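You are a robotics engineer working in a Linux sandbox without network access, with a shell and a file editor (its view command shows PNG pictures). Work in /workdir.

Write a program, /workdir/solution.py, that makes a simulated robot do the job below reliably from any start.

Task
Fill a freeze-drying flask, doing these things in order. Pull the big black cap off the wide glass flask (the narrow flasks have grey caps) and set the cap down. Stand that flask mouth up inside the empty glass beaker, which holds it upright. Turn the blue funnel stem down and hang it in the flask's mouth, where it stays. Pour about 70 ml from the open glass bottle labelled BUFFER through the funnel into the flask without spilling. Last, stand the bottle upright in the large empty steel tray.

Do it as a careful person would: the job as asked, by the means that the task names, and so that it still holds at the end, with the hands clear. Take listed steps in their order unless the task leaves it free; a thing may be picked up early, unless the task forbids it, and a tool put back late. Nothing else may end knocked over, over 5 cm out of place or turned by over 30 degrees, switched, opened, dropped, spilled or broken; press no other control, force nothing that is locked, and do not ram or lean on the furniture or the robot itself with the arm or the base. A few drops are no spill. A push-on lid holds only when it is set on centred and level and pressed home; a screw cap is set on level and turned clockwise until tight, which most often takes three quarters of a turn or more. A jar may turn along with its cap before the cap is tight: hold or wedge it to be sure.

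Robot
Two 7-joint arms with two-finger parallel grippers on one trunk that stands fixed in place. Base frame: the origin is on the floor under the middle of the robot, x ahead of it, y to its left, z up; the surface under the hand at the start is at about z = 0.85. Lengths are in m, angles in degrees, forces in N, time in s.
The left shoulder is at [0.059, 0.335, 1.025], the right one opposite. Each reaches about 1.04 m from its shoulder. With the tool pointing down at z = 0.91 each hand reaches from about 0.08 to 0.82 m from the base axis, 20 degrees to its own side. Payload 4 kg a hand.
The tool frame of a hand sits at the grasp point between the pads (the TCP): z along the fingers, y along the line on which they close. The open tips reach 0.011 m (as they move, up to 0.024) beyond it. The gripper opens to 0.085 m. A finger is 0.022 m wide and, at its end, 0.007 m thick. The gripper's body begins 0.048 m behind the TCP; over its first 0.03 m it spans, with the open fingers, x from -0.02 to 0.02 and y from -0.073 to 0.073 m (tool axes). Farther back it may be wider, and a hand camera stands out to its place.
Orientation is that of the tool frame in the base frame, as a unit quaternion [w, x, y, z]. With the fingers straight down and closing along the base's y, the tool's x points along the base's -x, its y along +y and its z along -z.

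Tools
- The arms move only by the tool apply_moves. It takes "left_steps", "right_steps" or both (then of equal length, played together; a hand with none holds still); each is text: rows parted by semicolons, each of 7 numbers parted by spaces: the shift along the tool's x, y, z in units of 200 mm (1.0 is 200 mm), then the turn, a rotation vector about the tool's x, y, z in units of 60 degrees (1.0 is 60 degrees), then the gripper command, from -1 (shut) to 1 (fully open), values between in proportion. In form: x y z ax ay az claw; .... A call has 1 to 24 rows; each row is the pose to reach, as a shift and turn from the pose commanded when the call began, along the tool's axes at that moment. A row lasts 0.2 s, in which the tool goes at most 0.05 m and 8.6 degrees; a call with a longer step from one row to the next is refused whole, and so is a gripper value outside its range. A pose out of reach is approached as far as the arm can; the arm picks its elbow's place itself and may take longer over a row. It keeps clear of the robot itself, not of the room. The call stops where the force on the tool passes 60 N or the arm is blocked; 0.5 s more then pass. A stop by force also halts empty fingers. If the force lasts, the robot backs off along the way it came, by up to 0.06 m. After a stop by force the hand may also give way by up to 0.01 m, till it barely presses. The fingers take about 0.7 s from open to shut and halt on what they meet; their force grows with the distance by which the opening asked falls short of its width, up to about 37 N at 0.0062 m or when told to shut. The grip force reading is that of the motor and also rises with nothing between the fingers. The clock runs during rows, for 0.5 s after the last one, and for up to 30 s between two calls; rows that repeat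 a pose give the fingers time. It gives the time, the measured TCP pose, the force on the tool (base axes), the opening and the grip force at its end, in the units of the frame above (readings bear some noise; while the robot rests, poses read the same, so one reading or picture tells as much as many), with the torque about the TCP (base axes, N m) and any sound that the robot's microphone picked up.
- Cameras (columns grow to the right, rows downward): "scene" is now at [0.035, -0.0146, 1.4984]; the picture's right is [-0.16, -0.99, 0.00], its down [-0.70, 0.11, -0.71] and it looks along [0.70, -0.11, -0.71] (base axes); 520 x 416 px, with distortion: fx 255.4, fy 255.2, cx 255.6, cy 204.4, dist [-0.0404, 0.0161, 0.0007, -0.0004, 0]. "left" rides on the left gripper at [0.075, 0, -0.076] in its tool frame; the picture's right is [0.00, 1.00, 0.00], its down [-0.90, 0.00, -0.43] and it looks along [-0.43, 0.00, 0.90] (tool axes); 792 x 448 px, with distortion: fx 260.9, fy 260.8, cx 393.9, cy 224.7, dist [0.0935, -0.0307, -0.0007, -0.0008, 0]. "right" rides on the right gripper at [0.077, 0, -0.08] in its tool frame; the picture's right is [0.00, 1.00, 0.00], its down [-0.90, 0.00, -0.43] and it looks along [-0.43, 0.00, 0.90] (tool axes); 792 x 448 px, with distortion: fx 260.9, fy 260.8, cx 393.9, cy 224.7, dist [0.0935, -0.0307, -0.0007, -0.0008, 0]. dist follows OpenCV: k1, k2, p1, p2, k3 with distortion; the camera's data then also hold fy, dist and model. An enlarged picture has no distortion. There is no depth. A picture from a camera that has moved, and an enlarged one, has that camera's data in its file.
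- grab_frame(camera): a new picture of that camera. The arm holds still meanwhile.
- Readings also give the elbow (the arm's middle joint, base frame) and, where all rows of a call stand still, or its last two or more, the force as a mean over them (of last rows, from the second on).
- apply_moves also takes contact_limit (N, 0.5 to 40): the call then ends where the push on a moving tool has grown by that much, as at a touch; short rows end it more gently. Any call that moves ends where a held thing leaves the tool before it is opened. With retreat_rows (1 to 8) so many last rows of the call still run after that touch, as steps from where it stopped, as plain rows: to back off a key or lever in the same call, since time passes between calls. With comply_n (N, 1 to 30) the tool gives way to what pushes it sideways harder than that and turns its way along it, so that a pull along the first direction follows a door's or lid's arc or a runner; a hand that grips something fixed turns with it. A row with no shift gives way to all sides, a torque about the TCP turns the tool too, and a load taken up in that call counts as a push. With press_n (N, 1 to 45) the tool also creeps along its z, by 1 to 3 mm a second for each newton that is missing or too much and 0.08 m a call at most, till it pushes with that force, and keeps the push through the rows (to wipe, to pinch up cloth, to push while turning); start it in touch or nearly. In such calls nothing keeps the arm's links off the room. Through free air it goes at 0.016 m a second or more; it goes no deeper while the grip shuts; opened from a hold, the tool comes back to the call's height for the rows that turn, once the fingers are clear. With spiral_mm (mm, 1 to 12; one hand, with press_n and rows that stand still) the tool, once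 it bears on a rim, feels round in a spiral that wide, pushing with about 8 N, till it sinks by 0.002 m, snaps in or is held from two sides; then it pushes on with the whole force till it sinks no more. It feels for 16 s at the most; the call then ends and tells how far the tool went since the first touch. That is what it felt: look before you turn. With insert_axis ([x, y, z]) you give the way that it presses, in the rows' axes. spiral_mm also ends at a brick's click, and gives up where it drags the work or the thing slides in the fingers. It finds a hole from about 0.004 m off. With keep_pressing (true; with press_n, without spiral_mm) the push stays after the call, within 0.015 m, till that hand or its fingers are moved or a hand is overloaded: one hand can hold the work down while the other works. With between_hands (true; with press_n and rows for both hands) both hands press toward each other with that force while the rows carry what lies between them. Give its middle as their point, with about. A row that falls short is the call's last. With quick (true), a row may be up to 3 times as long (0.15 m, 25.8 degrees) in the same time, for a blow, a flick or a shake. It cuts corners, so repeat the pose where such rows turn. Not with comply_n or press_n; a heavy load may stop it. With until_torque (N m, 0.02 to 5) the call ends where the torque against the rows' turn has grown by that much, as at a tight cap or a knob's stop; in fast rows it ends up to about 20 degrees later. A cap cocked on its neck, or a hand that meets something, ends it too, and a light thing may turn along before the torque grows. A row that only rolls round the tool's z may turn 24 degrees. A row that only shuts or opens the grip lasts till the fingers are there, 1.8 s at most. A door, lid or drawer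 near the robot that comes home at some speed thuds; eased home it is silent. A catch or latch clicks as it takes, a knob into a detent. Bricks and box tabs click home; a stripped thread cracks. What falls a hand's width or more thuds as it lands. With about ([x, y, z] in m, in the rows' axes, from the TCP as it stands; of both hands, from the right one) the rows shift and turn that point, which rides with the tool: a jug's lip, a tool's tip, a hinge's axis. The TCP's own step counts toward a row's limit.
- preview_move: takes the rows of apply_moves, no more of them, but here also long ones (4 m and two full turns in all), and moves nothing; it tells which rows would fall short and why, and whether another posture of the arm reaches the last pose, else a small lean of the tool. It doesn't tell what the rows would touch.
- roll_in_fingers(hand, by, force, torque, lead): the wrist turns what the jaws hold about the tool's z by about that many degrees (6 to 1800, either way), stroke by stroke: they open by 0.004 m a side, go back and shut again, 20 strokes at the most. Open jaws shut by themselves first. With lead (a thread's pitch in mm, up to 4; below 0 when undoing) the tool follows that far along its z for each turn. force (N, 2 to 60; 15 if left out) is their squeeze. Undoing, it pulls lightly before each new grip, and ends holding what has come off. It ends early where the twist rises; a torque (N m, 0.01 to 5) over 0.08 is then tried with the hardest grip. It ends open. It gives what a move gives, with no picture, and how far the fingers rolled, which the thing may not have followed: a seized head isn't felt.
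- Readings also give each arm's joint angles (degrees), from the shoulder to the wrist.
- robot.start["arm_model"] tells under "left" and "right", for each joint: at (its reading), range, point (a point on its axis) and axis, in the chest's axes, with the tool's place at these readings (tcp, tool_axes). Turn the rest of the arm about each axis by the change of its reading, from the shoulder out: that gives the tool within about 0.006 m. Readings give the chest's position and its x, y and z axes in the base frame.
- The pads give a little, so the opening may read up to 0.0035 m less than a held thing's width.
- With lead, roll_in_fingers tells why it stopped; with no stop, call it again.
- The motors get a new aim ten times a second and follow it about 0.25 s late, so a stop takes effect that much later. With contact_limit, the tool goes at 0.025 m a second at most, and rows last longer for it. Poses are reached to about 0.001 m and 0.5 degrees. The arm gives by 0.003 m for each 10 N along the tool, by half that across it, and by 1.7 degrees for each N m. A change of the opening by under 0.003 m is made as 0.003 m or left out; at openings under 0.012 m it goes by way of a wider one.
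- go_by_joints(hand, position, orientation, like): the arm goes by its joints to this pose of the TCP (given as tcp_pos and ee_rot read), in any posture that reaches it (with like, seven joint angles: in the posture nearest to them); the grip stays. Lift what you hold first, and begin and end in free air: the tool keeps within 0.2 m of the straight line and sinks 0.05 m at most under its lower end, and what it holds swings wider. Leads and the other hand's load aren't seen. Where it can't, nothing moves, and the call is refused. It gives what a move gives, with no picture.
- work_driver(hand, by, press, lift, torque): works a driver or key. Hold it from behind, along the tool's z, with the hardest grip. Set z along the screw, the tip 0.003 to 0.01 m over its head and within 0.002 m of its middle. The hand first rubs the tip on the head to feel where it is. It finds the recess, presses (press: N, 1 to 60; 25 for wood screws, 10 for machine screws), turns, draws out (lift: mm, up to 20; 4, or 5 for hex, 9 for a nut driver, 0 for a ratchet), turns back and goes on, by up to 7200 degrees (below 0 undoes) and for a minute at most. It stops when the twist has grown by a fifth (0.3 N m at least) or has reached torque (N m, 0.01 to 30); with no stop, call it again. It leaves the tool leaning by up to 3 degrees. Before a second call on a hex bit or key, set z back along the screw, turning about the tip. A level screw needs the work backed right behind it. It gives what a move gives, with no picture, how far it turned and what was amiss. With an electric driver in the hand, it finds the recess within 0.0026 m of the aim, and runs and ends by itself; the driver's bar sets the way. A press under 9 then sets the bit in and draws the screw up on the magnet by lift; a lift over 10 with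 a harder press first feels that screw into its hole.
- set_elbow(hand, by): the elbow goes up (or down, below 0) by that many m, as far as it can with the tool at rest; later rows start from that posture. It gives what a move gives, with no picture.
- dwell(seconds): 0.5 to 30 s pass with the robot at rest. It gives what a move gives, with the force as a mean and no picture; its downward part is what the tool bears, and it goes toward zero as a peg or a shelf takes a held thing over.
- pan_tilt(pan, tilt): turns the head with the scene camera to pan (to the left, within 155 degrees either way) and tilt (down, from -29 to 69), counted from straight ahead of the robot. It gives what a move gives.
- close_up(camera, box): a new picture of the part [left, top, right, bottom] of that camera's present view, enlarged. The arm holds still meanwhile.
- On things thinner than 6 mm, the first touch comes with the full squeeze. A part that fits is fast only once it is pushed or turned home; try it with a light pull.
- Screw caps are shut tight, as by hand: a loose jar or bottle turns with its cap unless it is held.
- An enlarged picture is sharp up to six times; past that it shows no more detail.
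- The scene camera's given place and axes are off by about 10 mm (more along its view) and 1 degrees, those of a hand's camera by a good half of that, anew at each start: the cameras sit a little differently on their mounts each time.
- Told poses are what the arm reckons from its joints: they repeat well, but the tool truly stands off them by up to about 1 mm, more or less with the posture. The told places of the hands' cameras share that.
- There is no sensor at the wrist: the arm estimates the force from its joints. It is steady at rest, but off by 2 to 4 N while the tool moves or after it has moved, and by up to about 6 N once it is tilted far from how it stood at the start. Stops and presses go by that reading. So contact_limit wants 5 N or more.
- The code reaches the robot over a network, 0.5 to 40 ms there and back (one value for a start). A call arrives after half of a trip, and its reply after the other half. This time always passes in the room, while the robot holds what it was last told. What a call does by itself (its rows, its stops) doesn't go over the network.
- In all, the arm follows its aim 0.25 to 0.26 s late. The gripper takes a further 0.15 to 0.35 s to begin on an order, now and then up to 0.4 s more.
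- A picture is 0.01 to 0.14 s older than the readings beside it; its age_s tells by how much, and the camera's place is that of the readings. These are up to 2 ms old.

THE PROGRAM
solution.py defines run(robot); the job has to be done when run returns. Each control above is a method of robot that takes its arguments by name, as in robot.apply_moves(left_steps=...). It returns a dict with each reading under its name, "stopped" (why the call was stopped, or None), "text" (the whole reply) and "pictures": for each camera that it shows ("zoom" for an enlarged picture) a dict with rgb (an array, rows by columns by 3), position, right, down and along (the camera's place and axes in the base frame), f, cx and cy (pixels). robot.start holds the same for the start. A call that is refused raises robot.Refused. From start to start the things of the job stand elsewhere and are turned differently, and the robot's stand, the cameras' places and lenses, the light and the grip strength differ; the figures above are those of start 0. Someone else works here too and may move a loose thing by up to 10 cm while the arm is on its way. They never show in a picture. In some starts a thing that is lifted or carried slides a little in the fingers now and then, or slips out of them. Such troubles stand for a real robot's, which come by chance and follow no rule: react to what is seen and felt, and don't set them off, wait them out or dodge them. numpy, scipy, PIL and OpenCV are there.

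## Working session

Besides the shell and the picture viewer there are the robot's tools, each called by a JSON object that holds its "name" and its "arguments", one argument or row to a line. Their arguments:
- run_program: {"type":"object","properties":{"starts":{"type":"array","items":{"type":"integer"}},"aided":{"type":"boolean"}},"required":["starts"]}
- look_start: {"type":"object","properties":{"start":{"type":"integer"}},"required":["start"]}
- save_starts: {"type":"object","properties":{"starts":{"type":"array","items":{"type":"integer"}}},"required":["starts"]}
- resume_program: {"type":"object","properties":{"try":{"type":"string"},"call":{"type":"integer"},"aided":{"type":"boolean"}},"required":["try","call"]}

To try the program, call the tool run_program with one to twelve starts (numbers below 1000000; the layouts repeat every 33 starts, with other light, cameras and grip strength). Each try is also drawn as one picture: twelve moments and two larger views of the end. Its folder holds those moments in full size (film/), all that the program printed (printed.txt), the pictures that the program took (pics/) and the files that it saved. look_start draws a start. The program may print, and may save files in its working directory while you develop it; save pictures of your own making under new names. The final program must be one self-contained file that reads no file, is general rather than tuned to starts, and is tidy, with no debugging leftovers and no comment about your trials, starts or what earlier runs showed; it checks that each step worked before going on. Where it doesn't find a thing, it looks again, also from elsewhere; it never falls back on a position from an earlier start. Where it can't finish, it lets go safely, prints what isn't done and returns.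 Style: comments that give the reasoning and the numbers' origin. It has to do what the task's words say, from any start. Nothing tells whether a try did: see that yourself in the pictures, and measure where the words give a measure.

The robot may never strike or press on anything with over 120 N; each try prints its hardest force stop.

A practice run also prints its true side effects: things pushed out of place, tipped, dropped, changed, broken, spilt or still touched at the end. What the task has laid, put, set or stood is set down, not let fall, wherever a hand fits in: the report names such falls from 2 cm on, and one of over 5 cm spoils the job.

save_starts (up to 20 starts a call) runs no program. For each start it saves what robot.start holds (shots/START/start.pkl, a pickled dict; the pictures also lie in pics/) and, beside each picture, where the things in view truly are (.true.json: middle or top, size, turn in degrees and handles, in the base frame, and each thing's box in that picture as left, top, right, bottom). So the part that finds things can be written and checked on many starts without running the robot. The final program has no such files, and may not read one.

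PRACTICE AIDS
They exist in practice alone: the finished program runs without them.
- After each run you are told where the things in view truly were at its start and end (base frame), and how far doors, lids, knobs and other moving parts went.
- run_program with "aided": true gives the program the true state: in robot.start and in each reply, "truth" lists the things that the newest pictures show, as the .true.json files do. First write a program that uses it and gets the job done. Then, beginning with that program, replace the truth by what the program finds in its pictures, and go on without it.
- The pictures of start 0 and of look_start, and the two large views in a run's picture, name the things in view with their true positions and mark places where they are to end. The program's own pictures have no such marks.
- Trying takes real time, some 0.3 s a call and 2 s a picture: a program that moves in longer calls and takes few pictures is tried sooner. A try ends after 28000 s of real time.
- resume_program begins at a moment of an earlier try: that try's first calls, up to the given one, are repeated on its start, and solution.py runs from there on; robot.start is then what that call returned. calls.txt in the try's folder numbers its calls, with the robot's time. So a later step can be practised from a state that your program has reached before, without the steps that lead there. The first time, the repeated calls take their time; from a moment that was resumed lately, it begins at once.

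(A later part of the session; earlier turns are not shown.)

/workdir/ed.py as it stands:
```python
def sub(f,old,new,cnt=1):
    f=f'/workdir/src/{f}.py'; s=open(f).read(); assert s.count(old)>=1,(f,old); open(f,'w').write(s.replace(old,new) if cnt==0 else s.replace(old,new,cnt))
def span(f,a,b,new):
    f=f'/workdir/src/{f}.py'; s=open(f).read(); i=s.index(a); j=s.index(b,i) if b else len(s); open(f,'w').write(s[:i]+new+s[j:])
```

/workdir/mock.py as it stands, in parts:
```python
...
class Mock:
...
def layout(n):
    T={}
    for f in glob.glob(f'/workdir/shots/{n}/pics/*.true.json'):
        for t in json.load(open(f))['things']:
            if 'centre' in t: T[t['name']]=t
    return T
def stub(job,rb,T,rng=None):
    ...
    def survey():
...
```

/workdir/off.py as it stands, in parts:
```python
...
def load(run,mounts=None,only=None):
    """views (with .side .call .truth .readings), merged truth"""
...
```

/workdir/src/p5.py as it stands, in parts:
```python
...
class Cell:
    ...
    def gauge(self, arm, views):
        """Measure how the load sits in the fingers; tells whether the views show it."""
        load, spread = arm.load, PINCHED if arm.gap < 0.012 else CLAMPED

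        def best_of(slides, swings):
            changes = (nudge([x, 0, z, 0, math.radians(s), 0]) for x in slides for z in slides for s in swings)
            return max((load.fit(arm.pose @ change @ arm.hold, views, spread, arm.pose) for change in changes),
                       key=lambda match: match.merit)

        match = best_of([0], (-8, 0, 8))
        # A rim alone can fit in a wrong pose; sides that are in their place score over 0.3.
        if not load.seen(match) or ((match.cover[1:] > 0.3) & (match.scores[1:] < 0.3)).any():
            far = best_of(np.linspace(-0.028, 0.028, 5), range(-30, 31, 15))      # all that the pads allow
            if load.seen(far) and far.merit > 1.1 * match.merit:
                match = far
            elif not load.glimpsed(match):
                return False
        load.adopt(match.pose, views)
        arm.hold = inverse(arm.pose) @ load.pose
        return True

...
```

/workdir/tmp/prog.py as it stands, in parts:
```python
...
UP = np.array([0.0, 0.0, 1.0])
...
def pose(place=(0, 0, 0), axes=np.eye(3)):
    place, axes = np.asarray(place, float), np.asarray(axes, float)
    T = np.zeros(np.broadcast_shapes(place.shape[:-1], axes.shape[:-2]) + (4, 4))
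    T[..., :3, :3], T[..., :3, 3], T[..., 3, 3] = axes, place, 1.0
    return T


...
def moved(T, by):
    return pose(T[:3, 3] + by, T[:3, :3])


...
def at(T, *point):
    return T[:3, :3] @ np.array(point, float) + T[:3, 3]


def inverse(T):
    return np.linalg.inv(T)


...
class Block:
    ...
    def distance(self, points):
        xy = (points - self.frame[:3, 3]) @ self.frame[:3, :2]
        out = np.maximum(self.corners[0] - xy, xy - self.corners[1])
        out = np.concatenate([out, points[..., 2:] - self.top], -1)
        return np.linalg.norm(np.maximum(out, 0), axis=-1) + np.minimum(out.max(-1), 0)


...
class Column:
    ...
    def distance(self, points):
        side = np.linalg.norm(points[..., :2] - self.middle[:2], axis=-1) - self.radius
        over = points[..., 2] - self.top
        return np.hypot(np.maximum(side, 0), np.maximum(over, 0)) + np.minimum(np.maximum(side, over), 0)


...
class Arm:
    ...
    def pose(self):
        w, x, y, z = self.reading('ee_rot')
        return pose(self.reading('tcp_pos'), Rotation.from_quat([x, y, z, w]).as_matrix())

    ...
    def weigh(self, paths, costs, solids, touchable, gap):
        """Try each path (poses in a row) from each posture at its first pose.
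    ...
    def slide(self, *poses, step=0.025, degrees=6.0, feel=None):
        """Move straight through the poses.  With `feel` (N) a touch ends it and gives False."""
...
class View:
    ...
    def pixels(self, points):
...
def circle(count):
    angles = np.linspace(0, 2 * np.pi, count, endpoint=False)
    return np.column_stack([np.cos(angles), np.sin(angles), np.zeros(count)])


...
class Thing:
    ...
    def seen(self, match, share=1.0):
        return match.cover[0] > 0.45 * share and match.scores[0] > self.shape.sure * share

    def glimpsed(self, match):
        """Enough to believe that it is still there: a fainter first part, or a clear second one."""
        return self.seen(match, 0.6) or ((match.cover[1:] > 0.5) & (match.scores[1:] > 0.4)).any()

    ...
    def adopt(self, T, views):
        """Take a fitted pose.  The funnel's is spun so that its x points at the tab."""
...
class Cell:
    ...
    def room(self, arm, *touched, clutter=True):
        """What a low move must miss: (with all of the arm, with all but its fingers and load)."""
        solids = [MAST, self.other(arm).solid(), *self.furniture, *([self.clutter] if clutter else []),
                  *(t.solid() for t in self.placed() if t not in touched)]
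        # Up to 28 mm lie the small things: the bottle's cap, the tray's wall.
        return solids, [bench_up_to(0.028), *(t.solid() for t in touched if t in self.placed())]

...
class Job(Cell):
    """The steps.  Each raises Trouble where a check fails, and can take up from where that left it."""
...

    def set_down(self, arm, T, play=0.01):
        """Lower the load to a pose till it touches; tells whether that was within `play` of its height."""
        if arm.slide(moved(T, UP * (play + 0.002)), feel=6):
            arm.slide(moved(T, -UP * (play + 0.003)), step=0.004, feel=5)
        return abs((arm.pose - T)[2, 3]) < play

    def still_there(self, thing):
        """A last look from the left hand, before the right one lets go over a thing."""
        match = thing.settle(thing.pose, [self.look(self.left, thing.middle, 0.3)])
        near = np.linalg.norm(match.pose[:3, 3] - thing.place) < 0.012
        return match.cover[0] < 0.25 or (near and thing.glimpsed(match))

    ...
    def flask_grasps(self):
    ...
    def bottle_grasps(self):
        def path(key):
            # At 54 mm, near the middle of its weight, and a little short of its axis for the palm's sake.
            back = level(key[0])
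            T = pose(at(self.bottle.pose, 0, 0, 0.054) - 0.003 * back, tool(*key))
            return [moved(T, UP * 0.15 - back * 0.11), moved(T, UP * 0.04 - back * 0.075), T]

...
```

```bash
cd /workdir && python - <<'E'
from off import *
for run in sorted(glob.glob('runs/019_*'))+['runs/018_start%d'%k for k in (7,8,9,10,12,13,15,16)]:
    try: L=pickle.load(open(f'{run}/log.pkl','rb'))
    except: continue
    F=L[0].get('fits',[]); M=[e['mounts'] for e in L if 'mounts' in e][-1]
    g=[f for f in F if f['name']=='BOTTLE' and ('best_of' in f['by'] or 'gauge' in f['by'])]
    n=g[0]['n']; V,T=load(run[5:],M,g[0]['views']); v=V[-1]
    c=np.array(v.truth['lab bottle']['centre']); px=v.pixels(c+UP*.068+circle(40)*.017)
    print(run[5:],v.focal.round(0),v.centre.round(0),v.rgb.shape,'rim rows %.0f..%.0f'%(px[:,1].min(),px[:,1].max()),'cam in tool',(inverse(v.tool)@v.pose)[:3,3].round(4),(inverse(v.tool)@v.pose)[:3,2].round(3),'bottle in tool',at(inverse(v.tool),*c).round(4))
E
```

```text
019_start18 [261. 261.] [394. 225.] (448, 792, 3) rim rows 68..170 cam in tool [ 0.0788  0.0021 -0.08  ] [-0.442 -0.     0.897] bottle in tool [ 0.0145  0.0001 -0.0013]
019_start19 [261. 261.] [394. 225.] (448, 792, 3) rim rows 57..155 cam in tool [ 0.0751 -0.0002 -0.078 ] [-0.429  0.011  0.903] bottle in tool [ 0.0134 -0.     -0.0008]
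019_start20 [261. 261.] [394. 225.] (448, 792, 3) rim rows 88..167 cam in tool [ 0.0824 -0.0007 -0.0915] [-0.433  0.005  0.902] bottle in tool [0.0155 0.0001 0.0002]
019_start21 [261. 261.] [394. 225.] (448, 792, 3) rim rows 46..141 cam in tool [ 0.0742  0.0075 -0.0798] [-0.429 -0.002  0.903] bottle in tool [ 0.0145  0.0001 -0.0014]
019_start22 [261. 261.] [394. 225.] (448, 792, 3) rim rows 69..173 cam in tool [ 0.0785 -0.0022 -0.0772] [-0.432 -0.001  0.902] bottle in tool [ 0.0145  0.0001 -0.0002]
019_start23 [261. 261.] [394. 225.] (448, 792, 3) rim rows -32..36 cam in tool [ 0.0655  0.0041 -0.0725] [-0.426  0.004  0.905] bottle in tool [ 0.0147 -0.0003 -0.0028]
019_start24 [261. 261.] [394. 225.] (448, 792, 3) rim rows 70..151 cam in tool [ 0.0776 -0.0043 -0.0906] [-0.429  0.001  0.903] bottle in tool [ 0.0149  0.0004 -0.0011]
019_start25 [261. 261.] [394. 225.] (448, 792, 3) rim rows 51..147 cam in tool [ 0.0761  0.0016 -0.0788] [-0.434 -0.002  0.901] bottle in tool [ 0.0152  0.0002 -0.0005]
019_start26 [261. 261.] [394. 225.] (448, 792, 3) rim rows 74..178 cam in tool [ 0.0802  0.0037 -0.0791] [-0.437  0.004  0.899] bottle in tool [ 0.0151  0.0001 -0.0007]
019_start27 [261. 261.] [394. 225.] (448, 792, 3) rim rows 34..138 cam in tool [ 0.0735 -0.0065 -0.0719] [-0.427  0.008  0.904] bottle in tool [ 0.0146  0.0001 -0.0012]
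019_start28 [261. 261.] [394. 225.] (448, 792, 3) rim rows 57..150 cam in tool [ 0.0751 -0.0046 -0.0819] [-0.427  0.001  0.904] bottle in tool [ 0.0138  0.0003 -0.0023]
019_start29 [261. 261.] [394. 225.] (448, 792, 3) rim rows 41..119 cam in tool [ 0.0728  0.0008 -0.0865] [-0.43   0.011  0.903] bottle in tool [ 0.015   0.0003 -0.0005]
018_start7 [261. 261.] [394. 225.] (448, 792, 3) rim rows 31..116 cam in tool [ 0.0723 -0.0023 -0.0821] [-0.436  0.008  0.9  ] bottle in tool [ 0.0149  0.0003 -0.0015]
018_start8 [261. 261.] [394. 225.] (448, 792, 3) rim rows 53..142 cam in tool [ 0.0752 -0.0016 -0.0817] [-0.417 -0.015  0.909] bottle in tool [ 0.0156 -0.0009 -0.0009]
018_start9 [261. 261.] [394. 225.] (448, 792, 3) rim rows 100..202 cam in tool [ 0.0829 -0.0027 -0.0842] [-0.427 -0.002  0.904] bottle in tool [ 0.0138  0.0001 -0.0025]
018_start10 [261. 261.] [394. 225.] (448, 792, 3) rim rows 57..174 cam in tool [ 0.0768  0.0059 -0.0728] [-0.431 -0.001  0.902] bottle in tool [ 0.0144  0.0002 -0.0017]
018_start12 [261. 261.] [394. 225.] (448, 792, 3) rim rows 74..167 cam in tool [ 0.0793  0.0076 -0.0836] [-0.431  0.003  0.902] bottle in tool [ 0.0148 -0.0002 -0.0011]
018_start13 [261. 261.] [394. 225.] (448, 792, 3) rim rows 65..190 cam in tool [ 0.0787  0.0045 -0.0708] [-0.43   0.004  0.903] bottle in tool [ 0.0149 -0.0014 -0.001 ]
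018_start15 [261. 261.] [394. 225.] (448, 792, 3) rim rows 73..156 cam in tool [ 0.0785 -0.0003 -0.089 ] [-0.429 -0.001  0.903] bottle in tool [ 0.0149  0.     -0.0008]
018_start16 [261. 261.] [394. 225.] (448, 792, 3) rim rows 6..95 cam in tool [ 0.0688 -0.0029 -0.0759] [-0.434  0.007  0.901] bottle in tool [ 0.0139  0.0004 -0.002 ]
```

```bash
cd /workdir && cp -r src tmp/src_v4 && cat ed.py && python - <<'E'
from ed import *
span('p5',"        match = best_of([0], (-8, 0, 8))","        load.adopt(match.pose, views)",'''        match = best_of([0], (-8, 0, 8))
        # A rim alone can fit in a wrong pose; sides that are in their place score over 0.3.
        sides = match.scores[1:][match.cover[1:] > 0.3] > 0.3
        if not (load.seen(match) and sides.all()):
            far = best_of(np.linspace(-0.028, 0.028, 5), range(-30, 31, 15))      # all that the pads allow
            if load.seen(far) and far.merit > 1.1 * match.merit and (far.scores > match.scores - 0.05).all():
                match = far
            elif not (load.glimpsed(match) or (sides.any() and match.cover[0] < 0.5)):
                return False
''')
span('p6',"    def set_down(self","    def still_there",'''    def set_down(self, arm, T, play=0.01):
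        """Lower the load till it touches; tells whether it did, and not over `play` above this pose."""
        free = arm.slide(moved(T, UP * (play + 0.002)), feel=6) and arm.slide(moved(T, -UP * 0.035), step=0.004, feel=5)
        return not free and (arm.pose - T)[2, 3] < play

''')
sub('p6','''            # At 54 mm, near the middle of its weight, and a little short of its axis for the palm's sake.
''','''            # At 62 mm, just over the middle of its weight, from where the camera sees its rim; and
            # a little short of its axis, for the palm's sake.
''')
sub('p6',"at(self.bottle.pose, 0, 0, 0.054)","at(self.bottle.pose, 0, 0, 0.062)")
E
sed -n '/def gauge/,/return True/p' src/p5.py; sh mk.sh; time python mock.py 0 5 11 23 14 15 10 6 9 2>&1 | tail -20
```

```text
def sub(f,old,new,cnt=1):
    f=f'/workdir/src/{f}.py'; s=open(f).read(); assert s.count(old)>=1,(f,old); open(f,'w').write(s.replace(old,new) if cnt==0 else s.replace(old,new,cnt))
def span(f,a,b,new):
    f=f'/workdir/src/{f}.py'; s=open(f).read(); i=s.index(a); j=s.index(b,i) if b else len(s); open(f,'w').write(s[:i]+new+s[j:])
    def gauge(self, arm, views):
        """Measure how the load sits in the fingers; tells whether the views show it."""
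        load, spread = arm.load, PINCHED if arm.gap < 0.012 else CLAMPED

        def best_of(slides, swings):
            changes = (nudge([x, 0, z, 0, math.radians(s), 0]) for x in slides for z in slides for s in swings)
            return max((load.fit(arm.pose @ change @ arm.hold, views, spread, arm.pose) for change in changes),
                       key=lambda match: match.merit)

        match = best_of([0], (-8, 0, 8))
        # A rim alone can fit in a wrong pose; sides that are in their place score over 0.3.
        sides = match.scores[1:][match.cover[1:] > 0.3] > 0.3
        if not (load.seen(match) and sides.all()):
            far = best_of(np.linspace(-0.028, 0.028, 5), range(-30, 31, 15))      # all that the pads allow
            if load.seen(far) and far.merit > 1.1 * match.merit and (far.scores > match.scores - 0.05).all():
                match = far
            elif not (load.glimpsed(match) or (sides.any() and match.cover[0] < 0.5)):
                return False
        load.adopt(match.pose, views)
        arm.hold = inverse(arm.pose) @ load.pose
        return True
1962 solution.py
0 ok   t 273 cpu 11 mem 142
5 ok   t 277 cpu 11 mem 160
11 ok   t 271 cpu 10 mem 168
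23 FAIL pull_cap beaker [ 0.43 -0.02  0.85] bottle [ 0.81 -0.36  0.85]  left!. right!. right!. right!. right!. right!. right!. right!.  t 76 cpu 1 mem 168
14 ok   t 267 cpu 12 mem 174
15 ok   t 293 cpu 12 mem 174
10 ok   t 270 cpu 11 mem 174
6 ok   t 300 cpu 12 mem 174
9 ok   t 268 cpu 10 mem 185
real	1m30.898s
user	2m41.713s
sys	0m1.100s
```

```bash
cd /workdir && cat mock.py; python mock.py 23 -v 2>&1 | tail -20
```

```text
"""kinematic stand-in for the robot, for planner tests"""
import sys,pickle,numpy as np
sys.path.insert(0,'/workdir/tmp')
import prog as P
from scipy.spatial.transform import Rotation
class Refused(Exception): pass
class Mock:
    Refused=Refused
    def __init__(s,n,verbose=False):
        s.start=pickle.load(open(f'/workdir/shots/{n}/start.pkl','rb')); s.j={h:np.array(s.start[h+'_joint angles']) for h in('left','right')}
        s.gap={'left':.085,'right':.085}; s.t=0; s.v=verbose; s.calls=0; s.width={'left':0,'right':0}
    def reply(s):
        r={'stopped':None,'time':s.t}; s.calls+=1
        for h in s.j:
            T=P.forward(h,s.j[h])[0]; x,y,z,w=Rotation.from_matrix(T[:3,:3]).as_quat()
            r.update({h+'_tcp_pos':T[:3,3],h+'_ee_rot':[w,x,y,z],h+'_joint angles':s.j[h],h+'_finger_gap':s.gap[h]})
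        return r
    def go_by_joints(s,hand,position,orientation,like):
        s.t+=abs(s.j[hand]-like).max()/20+1; s.j[hand]=np.array(like)
        if s.v: print('   joints',hand,np.round(position,3),np.round(like).astype(int))
        return s.reply()
    def apply_moves(s,left_steps=None,right_steps=None,**kw):
        for h,t in(('left',left_steps),('right',right_steps)):
            if t is None: continue
            T0=P.forward(h,s.j[h])[0]
            for row in t.split(';'):
                r=np.array(row.split(),float); T=T0@P.pose(r[:3]*.2,Rotation.from_rotvec(np.radians(r[3:6]*60)).as_matrix())
                s.j[h]=P.follow(h,s.j[h][None],T[None])[0][0]; s.t+=.2; s.gap[h]=max((r[6]+1)/2*.085,s.width[h] if r[6]<-.99 else 0)
        return s.reply()
    def grab_frame(s,camera): return {'pictures':s.start['pictures']}

import json,glob,time,traceback
def layout(n):
    T={}
    for f in glob.glob(f'/workdir/shots/{n}/pics/*.true.json'):
        for t in json.load(open(f))['things']:
            if 'centre' in t: T[t['name']]=t
    return T
def stub(job,rb,T,rng=None):
    def xy(n,d): 
        c=np.array(T[n]['centre'][:2]) if n in T else np.array(d)
        return c
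    f=xy('wide glass flask',[.76,.07]); sh=f-[.76,.07]
    def survey():
        job.park(job.right)
        for arm in(job.left,job.right):
            n=len(list(job.tour(arm))); job.park(arm)
            if n<6: print('  tour',arm.side,n)
        job.flask.pose=P.pose([*f,0],P.turn(P.UP,-26))@P.RESTS[P.CAPPED_FLASK][0]
        job.sheet.pose=P.pose([.572+sh[0],-.24+sh[1],.854],P.turn(P.UP,-4.4))
        for t,n,d in((job.beaker,'lab beaker',(.45,.05)),(job.funnel,'funnel',(.45,.3)),(job.bottle,'lab bottle',(.5,-.45)),(job.tray,'steel instrument tray',(.4,-.25))):
            t.pose=P.pose([*xy(n,d),.85],P.turn(P.UP,T[n]['yaw'] if n in T else 0))
        job.furnish()
        if rng is not None:
            t=[job.flask,job.beaker,job.beaker,job.funnel,job.bottle,job.tray][rng.integers(6)]; p0=t.pose
            for k in range(100):
                t.pose=P.moved(p0,P.level(rng.uniform(0,360))*rng.uniform(.06,.1))
                if t.place[0]>.335+sh[0] and all(np.linalg.norm((o.place-t.place)[:2])>min(o.shape.radius,.08)+min(t.shape.radius,.08)+.02 for o in job.placed() if o is not t) and min(b.distance(t.place+P.UP*.02) for b in job.furniture+([job.clutter] if t is not job.flask else []))>t.shape.radius+.01: break
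            else: t.pose=p0
            job.note_moved=(t.name,t.place.round(2))
    job.survey=survey; job.look=lambda *a,**k:(job.notes.append(a[1:] and (round(90-float(P.angle_between(P.at(a[0].pose,.077,0,-.08)-a[1],P.UP))),round(P.heading_of(a[1]-P.at(a[0].pose,.077,0,-.08))-P.heading_of(job.right.pose[:3,2])),round(float(np.linalg.norm(P.at(a[0].pose,.077,0,-.08)-a[1])),2))),None)[1]; job.notes=[]; job.confirm=lambda *a:True; job.dose=lambda k:job.look(job.left,job.flask.place+P.UP*.03) or job.right.slide(job.pouring(k,70),job.pouring(k,85),job.pouring(k,100)); job.gauge=lambda *a:True; job.still_there=lambda t:True; job.make_sure=lambda c,t:(job.see_flask(0) if c==job.see_flask else True)
    def see_flask(v): job.flask.pose=P.pose(job.beaker.place+P.UP*.004); return True
    job.see_flask=see_flask; job.see_funnel=lambda v:True
    g=P.Arm.grip
    for arm in(job.left,job.right):
        def grip(thing,width,T,arm=arm): rb.width[arm.side]=width; return g(arm,thing,width,T)
        arm.grip=grip
    job.set_down=lambda arm,T,play=0:arm.slide(T); P.Thing.find=lambda *a:True
    rb.dwell=lambda seconds:rb.reply()
    if hasattr(P,'Gauge'): pass
    if os.path.exists('/workdir/mock_extra.py'): exec(open('/workdir/mock_extra.py').read())
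import os,io,contextlib
def dropper(job,rb,rng,name):
    """the thing leaves the hand once, at a random swing, and lands near below"""
    t=getattr(job,name); st={'n':rng.integers(1,5 if name!='cap' else 2)}; sw=P.Arm.swing
    for arm in(job.left,job.right):
        def swing(goal,T=None,arm=arm):
            sw(arm,goal,T)
            if arm.load is t and t is not job.other(arm).load:
                st['n']-=1
                if st['n']==0:
                    arm.load=None; t.lost=True; rb.gap[arm.side]=0; job.note_moved=f'drop {name} {arm.side}'; raise P.Slipped('slip')
        arm.swing=swing
    def hunt(th):
        R=P.RESTS[th.shape]; p0=th.place*[1,1,0]
        for k in range(1000):
            th.rest=R[-1] if th is job.funnel and rng.random()<.8 else R[rng.integers(len(R))]
            th.pose=P.pose(p0+P.level(rng.uniform(0,360))*rng.uniform(0,.15+k/1000),P.turn(P.UP,rng.uniform(0,360)))@th.rest@P.pose(axes=P.turn(P.UP,rng.uniform(0,360)))
            b=th.solid()
            if th.middle[0]>.33 and all((o.distance(b.middles)-b.radii).min()>0.0 for o in job.furniture+[x.solid() for x in job.placed()]): break
        th.lost=False; job.note_moved+=f' at {th.middle.round(2)} axis {th.axis.round(1)}'
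        for a in(job.left,job.right):
            if not a.load: a.set_opening(.085)
    job.hunt=hunt; job.over_beaker=lambda t:False
if __name__=='__main__':
    v='-v' in sys.argv; mv='-m' in sys.argv; dr=[a[2:] for a in sys.argv if a[:2]=='-d']
    for n in [int(a) for a in sys.argv[1:] if a[0]!='-']:
        rb=Mock(n%33,v); job=P.Job(rb); stub(job,rb,layout(n%33),np.random.default_rng(n) if mv else None); t=time.time(); out='ok'; buf=io.StringIO()
        if dr: dropper(job,rb,np.random.default_rng(n),dr[0])
        for name in 'survey pull_cap put_cap stand_flask hang_funnel pour put_bottle'.split():
            if v: print(name,round(time.time()-t,1))
            with contextlib.redirect_stdout(sys.stdout if v else buf):
                if not job.attempt(getattr(job,name)): out=f'FAIL {name} beaker {job.beaker.place.round(2)} bottle {job.bottle.place.round(2)}'; break
        import resource
        print(n,out,getattr(job,'note_moved',''),buf.getvalue().replace('Trouble: the ','').replace(' arm has no clear way to where it is needed','!').replace('\n',' '),'t %.0f cpu %.0f mem %d'%(rb.t,time.time()-t,resource.getrusage(0).ru_maxrss/1000),flush=True)
   joints left [0.3  0.56 1.22] [-21 -12  36  90 -18  83  57]
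   joints right [ 0.34 -0.42  1.16] [-63 -24 -13 111 -30  73  54]
   joints right [ 0.372 -0.229  1.135] [-41 -27 -26 116 -36  65  49]
   joints right [ 0.557 -0.181  1.071] [-38  21 -38 103 -48  50  98]
   joints right [ 0.581 -0.143  1.039] [ -8  19 -19  97 -28  43  56]
   joints right [ 0.615 -0.083  1.087] [21 17  0 91 -9 35 15]
   joints right [ 0.578 -0.053  1.056] [ 46  21  16  88   9  45 -29]
   joints right [ 0.554 -0.03   1.092] [ 71  25  31  84  28  54 -72]
   joints right [ 0.415 -0.244  1.085] [  51  -12    0  134   67   51 -105]
   joints right [ 0.3  -0.56  1.22] [  5 -18  49  90  -7  80  45]
pull_cap 0.2
Trouble: the left arm has no clear way to where it is needed.
Trouble: the right arm has no clear way to where it is needed.
Trouble: the right arm has no clear way to where it is needed.
Trouble: the right arm has no clear way to where it is needed.
Trouble: the right arm has no clear way to where it is needed.
Trouble: the right arm has no clear way to where it is needed.
Trouble: the right arm has no clear way to where it is needed.
Trouble: the right arm has no clear way to where it is needed.
23 FAIL pull_cap beaker [ 0.43 -0.02  0.85] bottle [ 0.81 -0.36  0.85]   t 76 cpu 1 mem 100
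```

```bash
cd /workdir && python - <<'E'
import sys; sys.argv=['x']
from mock import *
np.set_printoptions(precision=3,suppress=True,linewidth=200)
for n in range(33):
    T=layout(n); f=T.get('wide glass flask')
    rb=Mock(n); job=P.Job(rb); stub(job,rb,T); job.survey()
    ch,path,op,w=job.flask_grasps(); keys=list(ch); paths=np.array([[*path(k),P.moved(path(k)[2],P.UP*.14)] for k in keys])
    sol,touch=job.room(job.left,job.flask,clutter=job.clutter.distance(job.flask.middle)>.03)
    ways=job.left.weigh(paths,np.array(list(ch.values())),sol,touch,op)
    print(n,f and (np.round(f['centre'],3),f['yaw']),sorted(set(keys[i] for i,_ in ways)),len(ways),'clut %.3f'%job.clutter.distance(job.flask.middle))
E
```

```text
0 (array([0.76 , 0.07 , 0.885]), -116.0) [55, 60] 50 clut 0.015
1 (array([0.76 , 0.02 , 0.885]), -116.0) [55, 60] 49 clut 0.015
2 (array([0.71 , 0.02 , 0.885]), -116.0) [55, 60, 65] 79 clut 0.015
3 (array([0.76 , 0.07 , 0.885]), -116.0) [55, 60] 50 clut 0.015
4 (array([0.76 , 0.12 , 0.885]), -116.0) [55, 60, 65] 70 clut 0.015
5 (array([0.76 , 0.07 , 0.885]), -116.0) [55, 60] 50 clut 0.015
6 (array([0.81 , 0.07 , 0.885]), -116.0) [55] 20 clut 0.015
7 (array([0.81 , 0.07 , 0.885]), -116.0) [55] 20 clut 0.015
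8 (array([0.76 , 0.07 , 0.885]), -116.0) [55, 60] 50 clut 0.015
9 (array([0.76 , 0.02 , 0.885]), -116.0) [55, 60] 49 clut 0.015
10 (array([0.81 , 0.07 , 0.885]), -116.0) [55] 20 clut 0.015
11 (array([0.76 , 0.07 , 0.885]), -116.0) [55, 60] 50 clut 0.015
12 (array([0.81 , 0.07 , 0.885]), -116.0) [55] 20 clut 0.015
13 (array([0.76 , 0.02 , 0.885]), -116.0) [55, 60] 49 clut 0.015
14 (array([0.76 , 0.07 , 0.885]), -116.0) [55, 60] 50 clut 0.015
15 (array([0.76 , 0.12 , 0.885]), -116.0) [55, 60, 65] 70 clut 0.015
16 (array([0.76 , 0.02 , 0.885]), -116.0) [55, 60] 49 clut 0.015
17 (array([0.76 , 0.12 , 0.885]), -116.0) [55, 60, 65] 70 clut 0.015
18 (array([0.76 , 0.02 , 0.885]), -116.0) [55, 60] 49 clut 0.015
19 (array([0.76 , 0.07 , 0.885]), -116.0) [55, 60] 50 clut 0.015
20 (array([0.76 , 0.02 , 0.885]), -116.0) [55, 60] 49 clut 0.015
21 (array([0.76 , 0.07 , 0.885]), -116.0) [55, 60] 50 clut 0.015
22 (array([0.76 , 0.02 , 0.885]), -116.0) [55, 60] 49 clut 0.015
23 (array([0.81 , 0.02 , 0.885]), -116.0) [] 0 clut 0.015
24 (array([0.71 , 0.02 , 0.885]), -116.0) [55, 60, 65] 79 clut 0.015
25 (array([0.76 , 0.07 , 0.885]), -116.0) [55, 60] 50 clut 0.015
26 (array([0.81 , 0.07 , 0.885]), -116.0) [55] 20 clut 0.015
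27 (array([0.71 , 0.12 , 0.885]), -116.0) [55, 60, 65, 70] 113 clut 0.015
28 (array([0.76 , 0.07 , 0.885]), -116.0) [55, 60] 50 clut 0.015
29 (array([0.76 , 0.07 , 0.885]), -116.0) [55, 60] 50 clut 0.015
30 (array([0.76 , 0.02 , 0.885]), -116.0) [55, 60] 49 clut 0.015
31 (array([0.76 , 0.12 , 0.885]), -116.0) [55, 60, 65] 70 clut 0.015
32 (array([0.71 , 0.12 , 0.885]), -116.0) [55, 60, 65, 70] 113 clut 0.015
```

```bash
cd /workdir && python - <<'E'
from off import *
L=pickle.load(open('runs/019_start23/log.pkl','rb')); F=L[0]['fits']
f=[f for f in F if f['name']=='CAPPED_FLASK'][0]; print(f['T'],f['scores'])
E
sed -i 's|job.flask.pose=P.pose(\[\*f,0\],P.turn(P.UP,-26))@P.RESTS\[P.CAPPED_FLASK\]\[0\]|job.flask.pose=P.pose([*f,0],P.turn(P.UP,-26))@P.pose([-.0595,0,0])@P.RESTS[P.CAPPED_FLASK][0]|' mock.py; python mock.py 23 6
```

```text
[[ 0.0469  0.4437  0.8949  0.7575]
 [-0.0232  0.8962 -0.4431  0.0473]
 [-0.9986  0.      0.0523  0.8815]
 [ 0.      0.      0.      1.    ]] [0.471 0.418]
23 ok   t 281 cpu 10 mem 144
6 ok   t 296 cpu 10 mem 157
```

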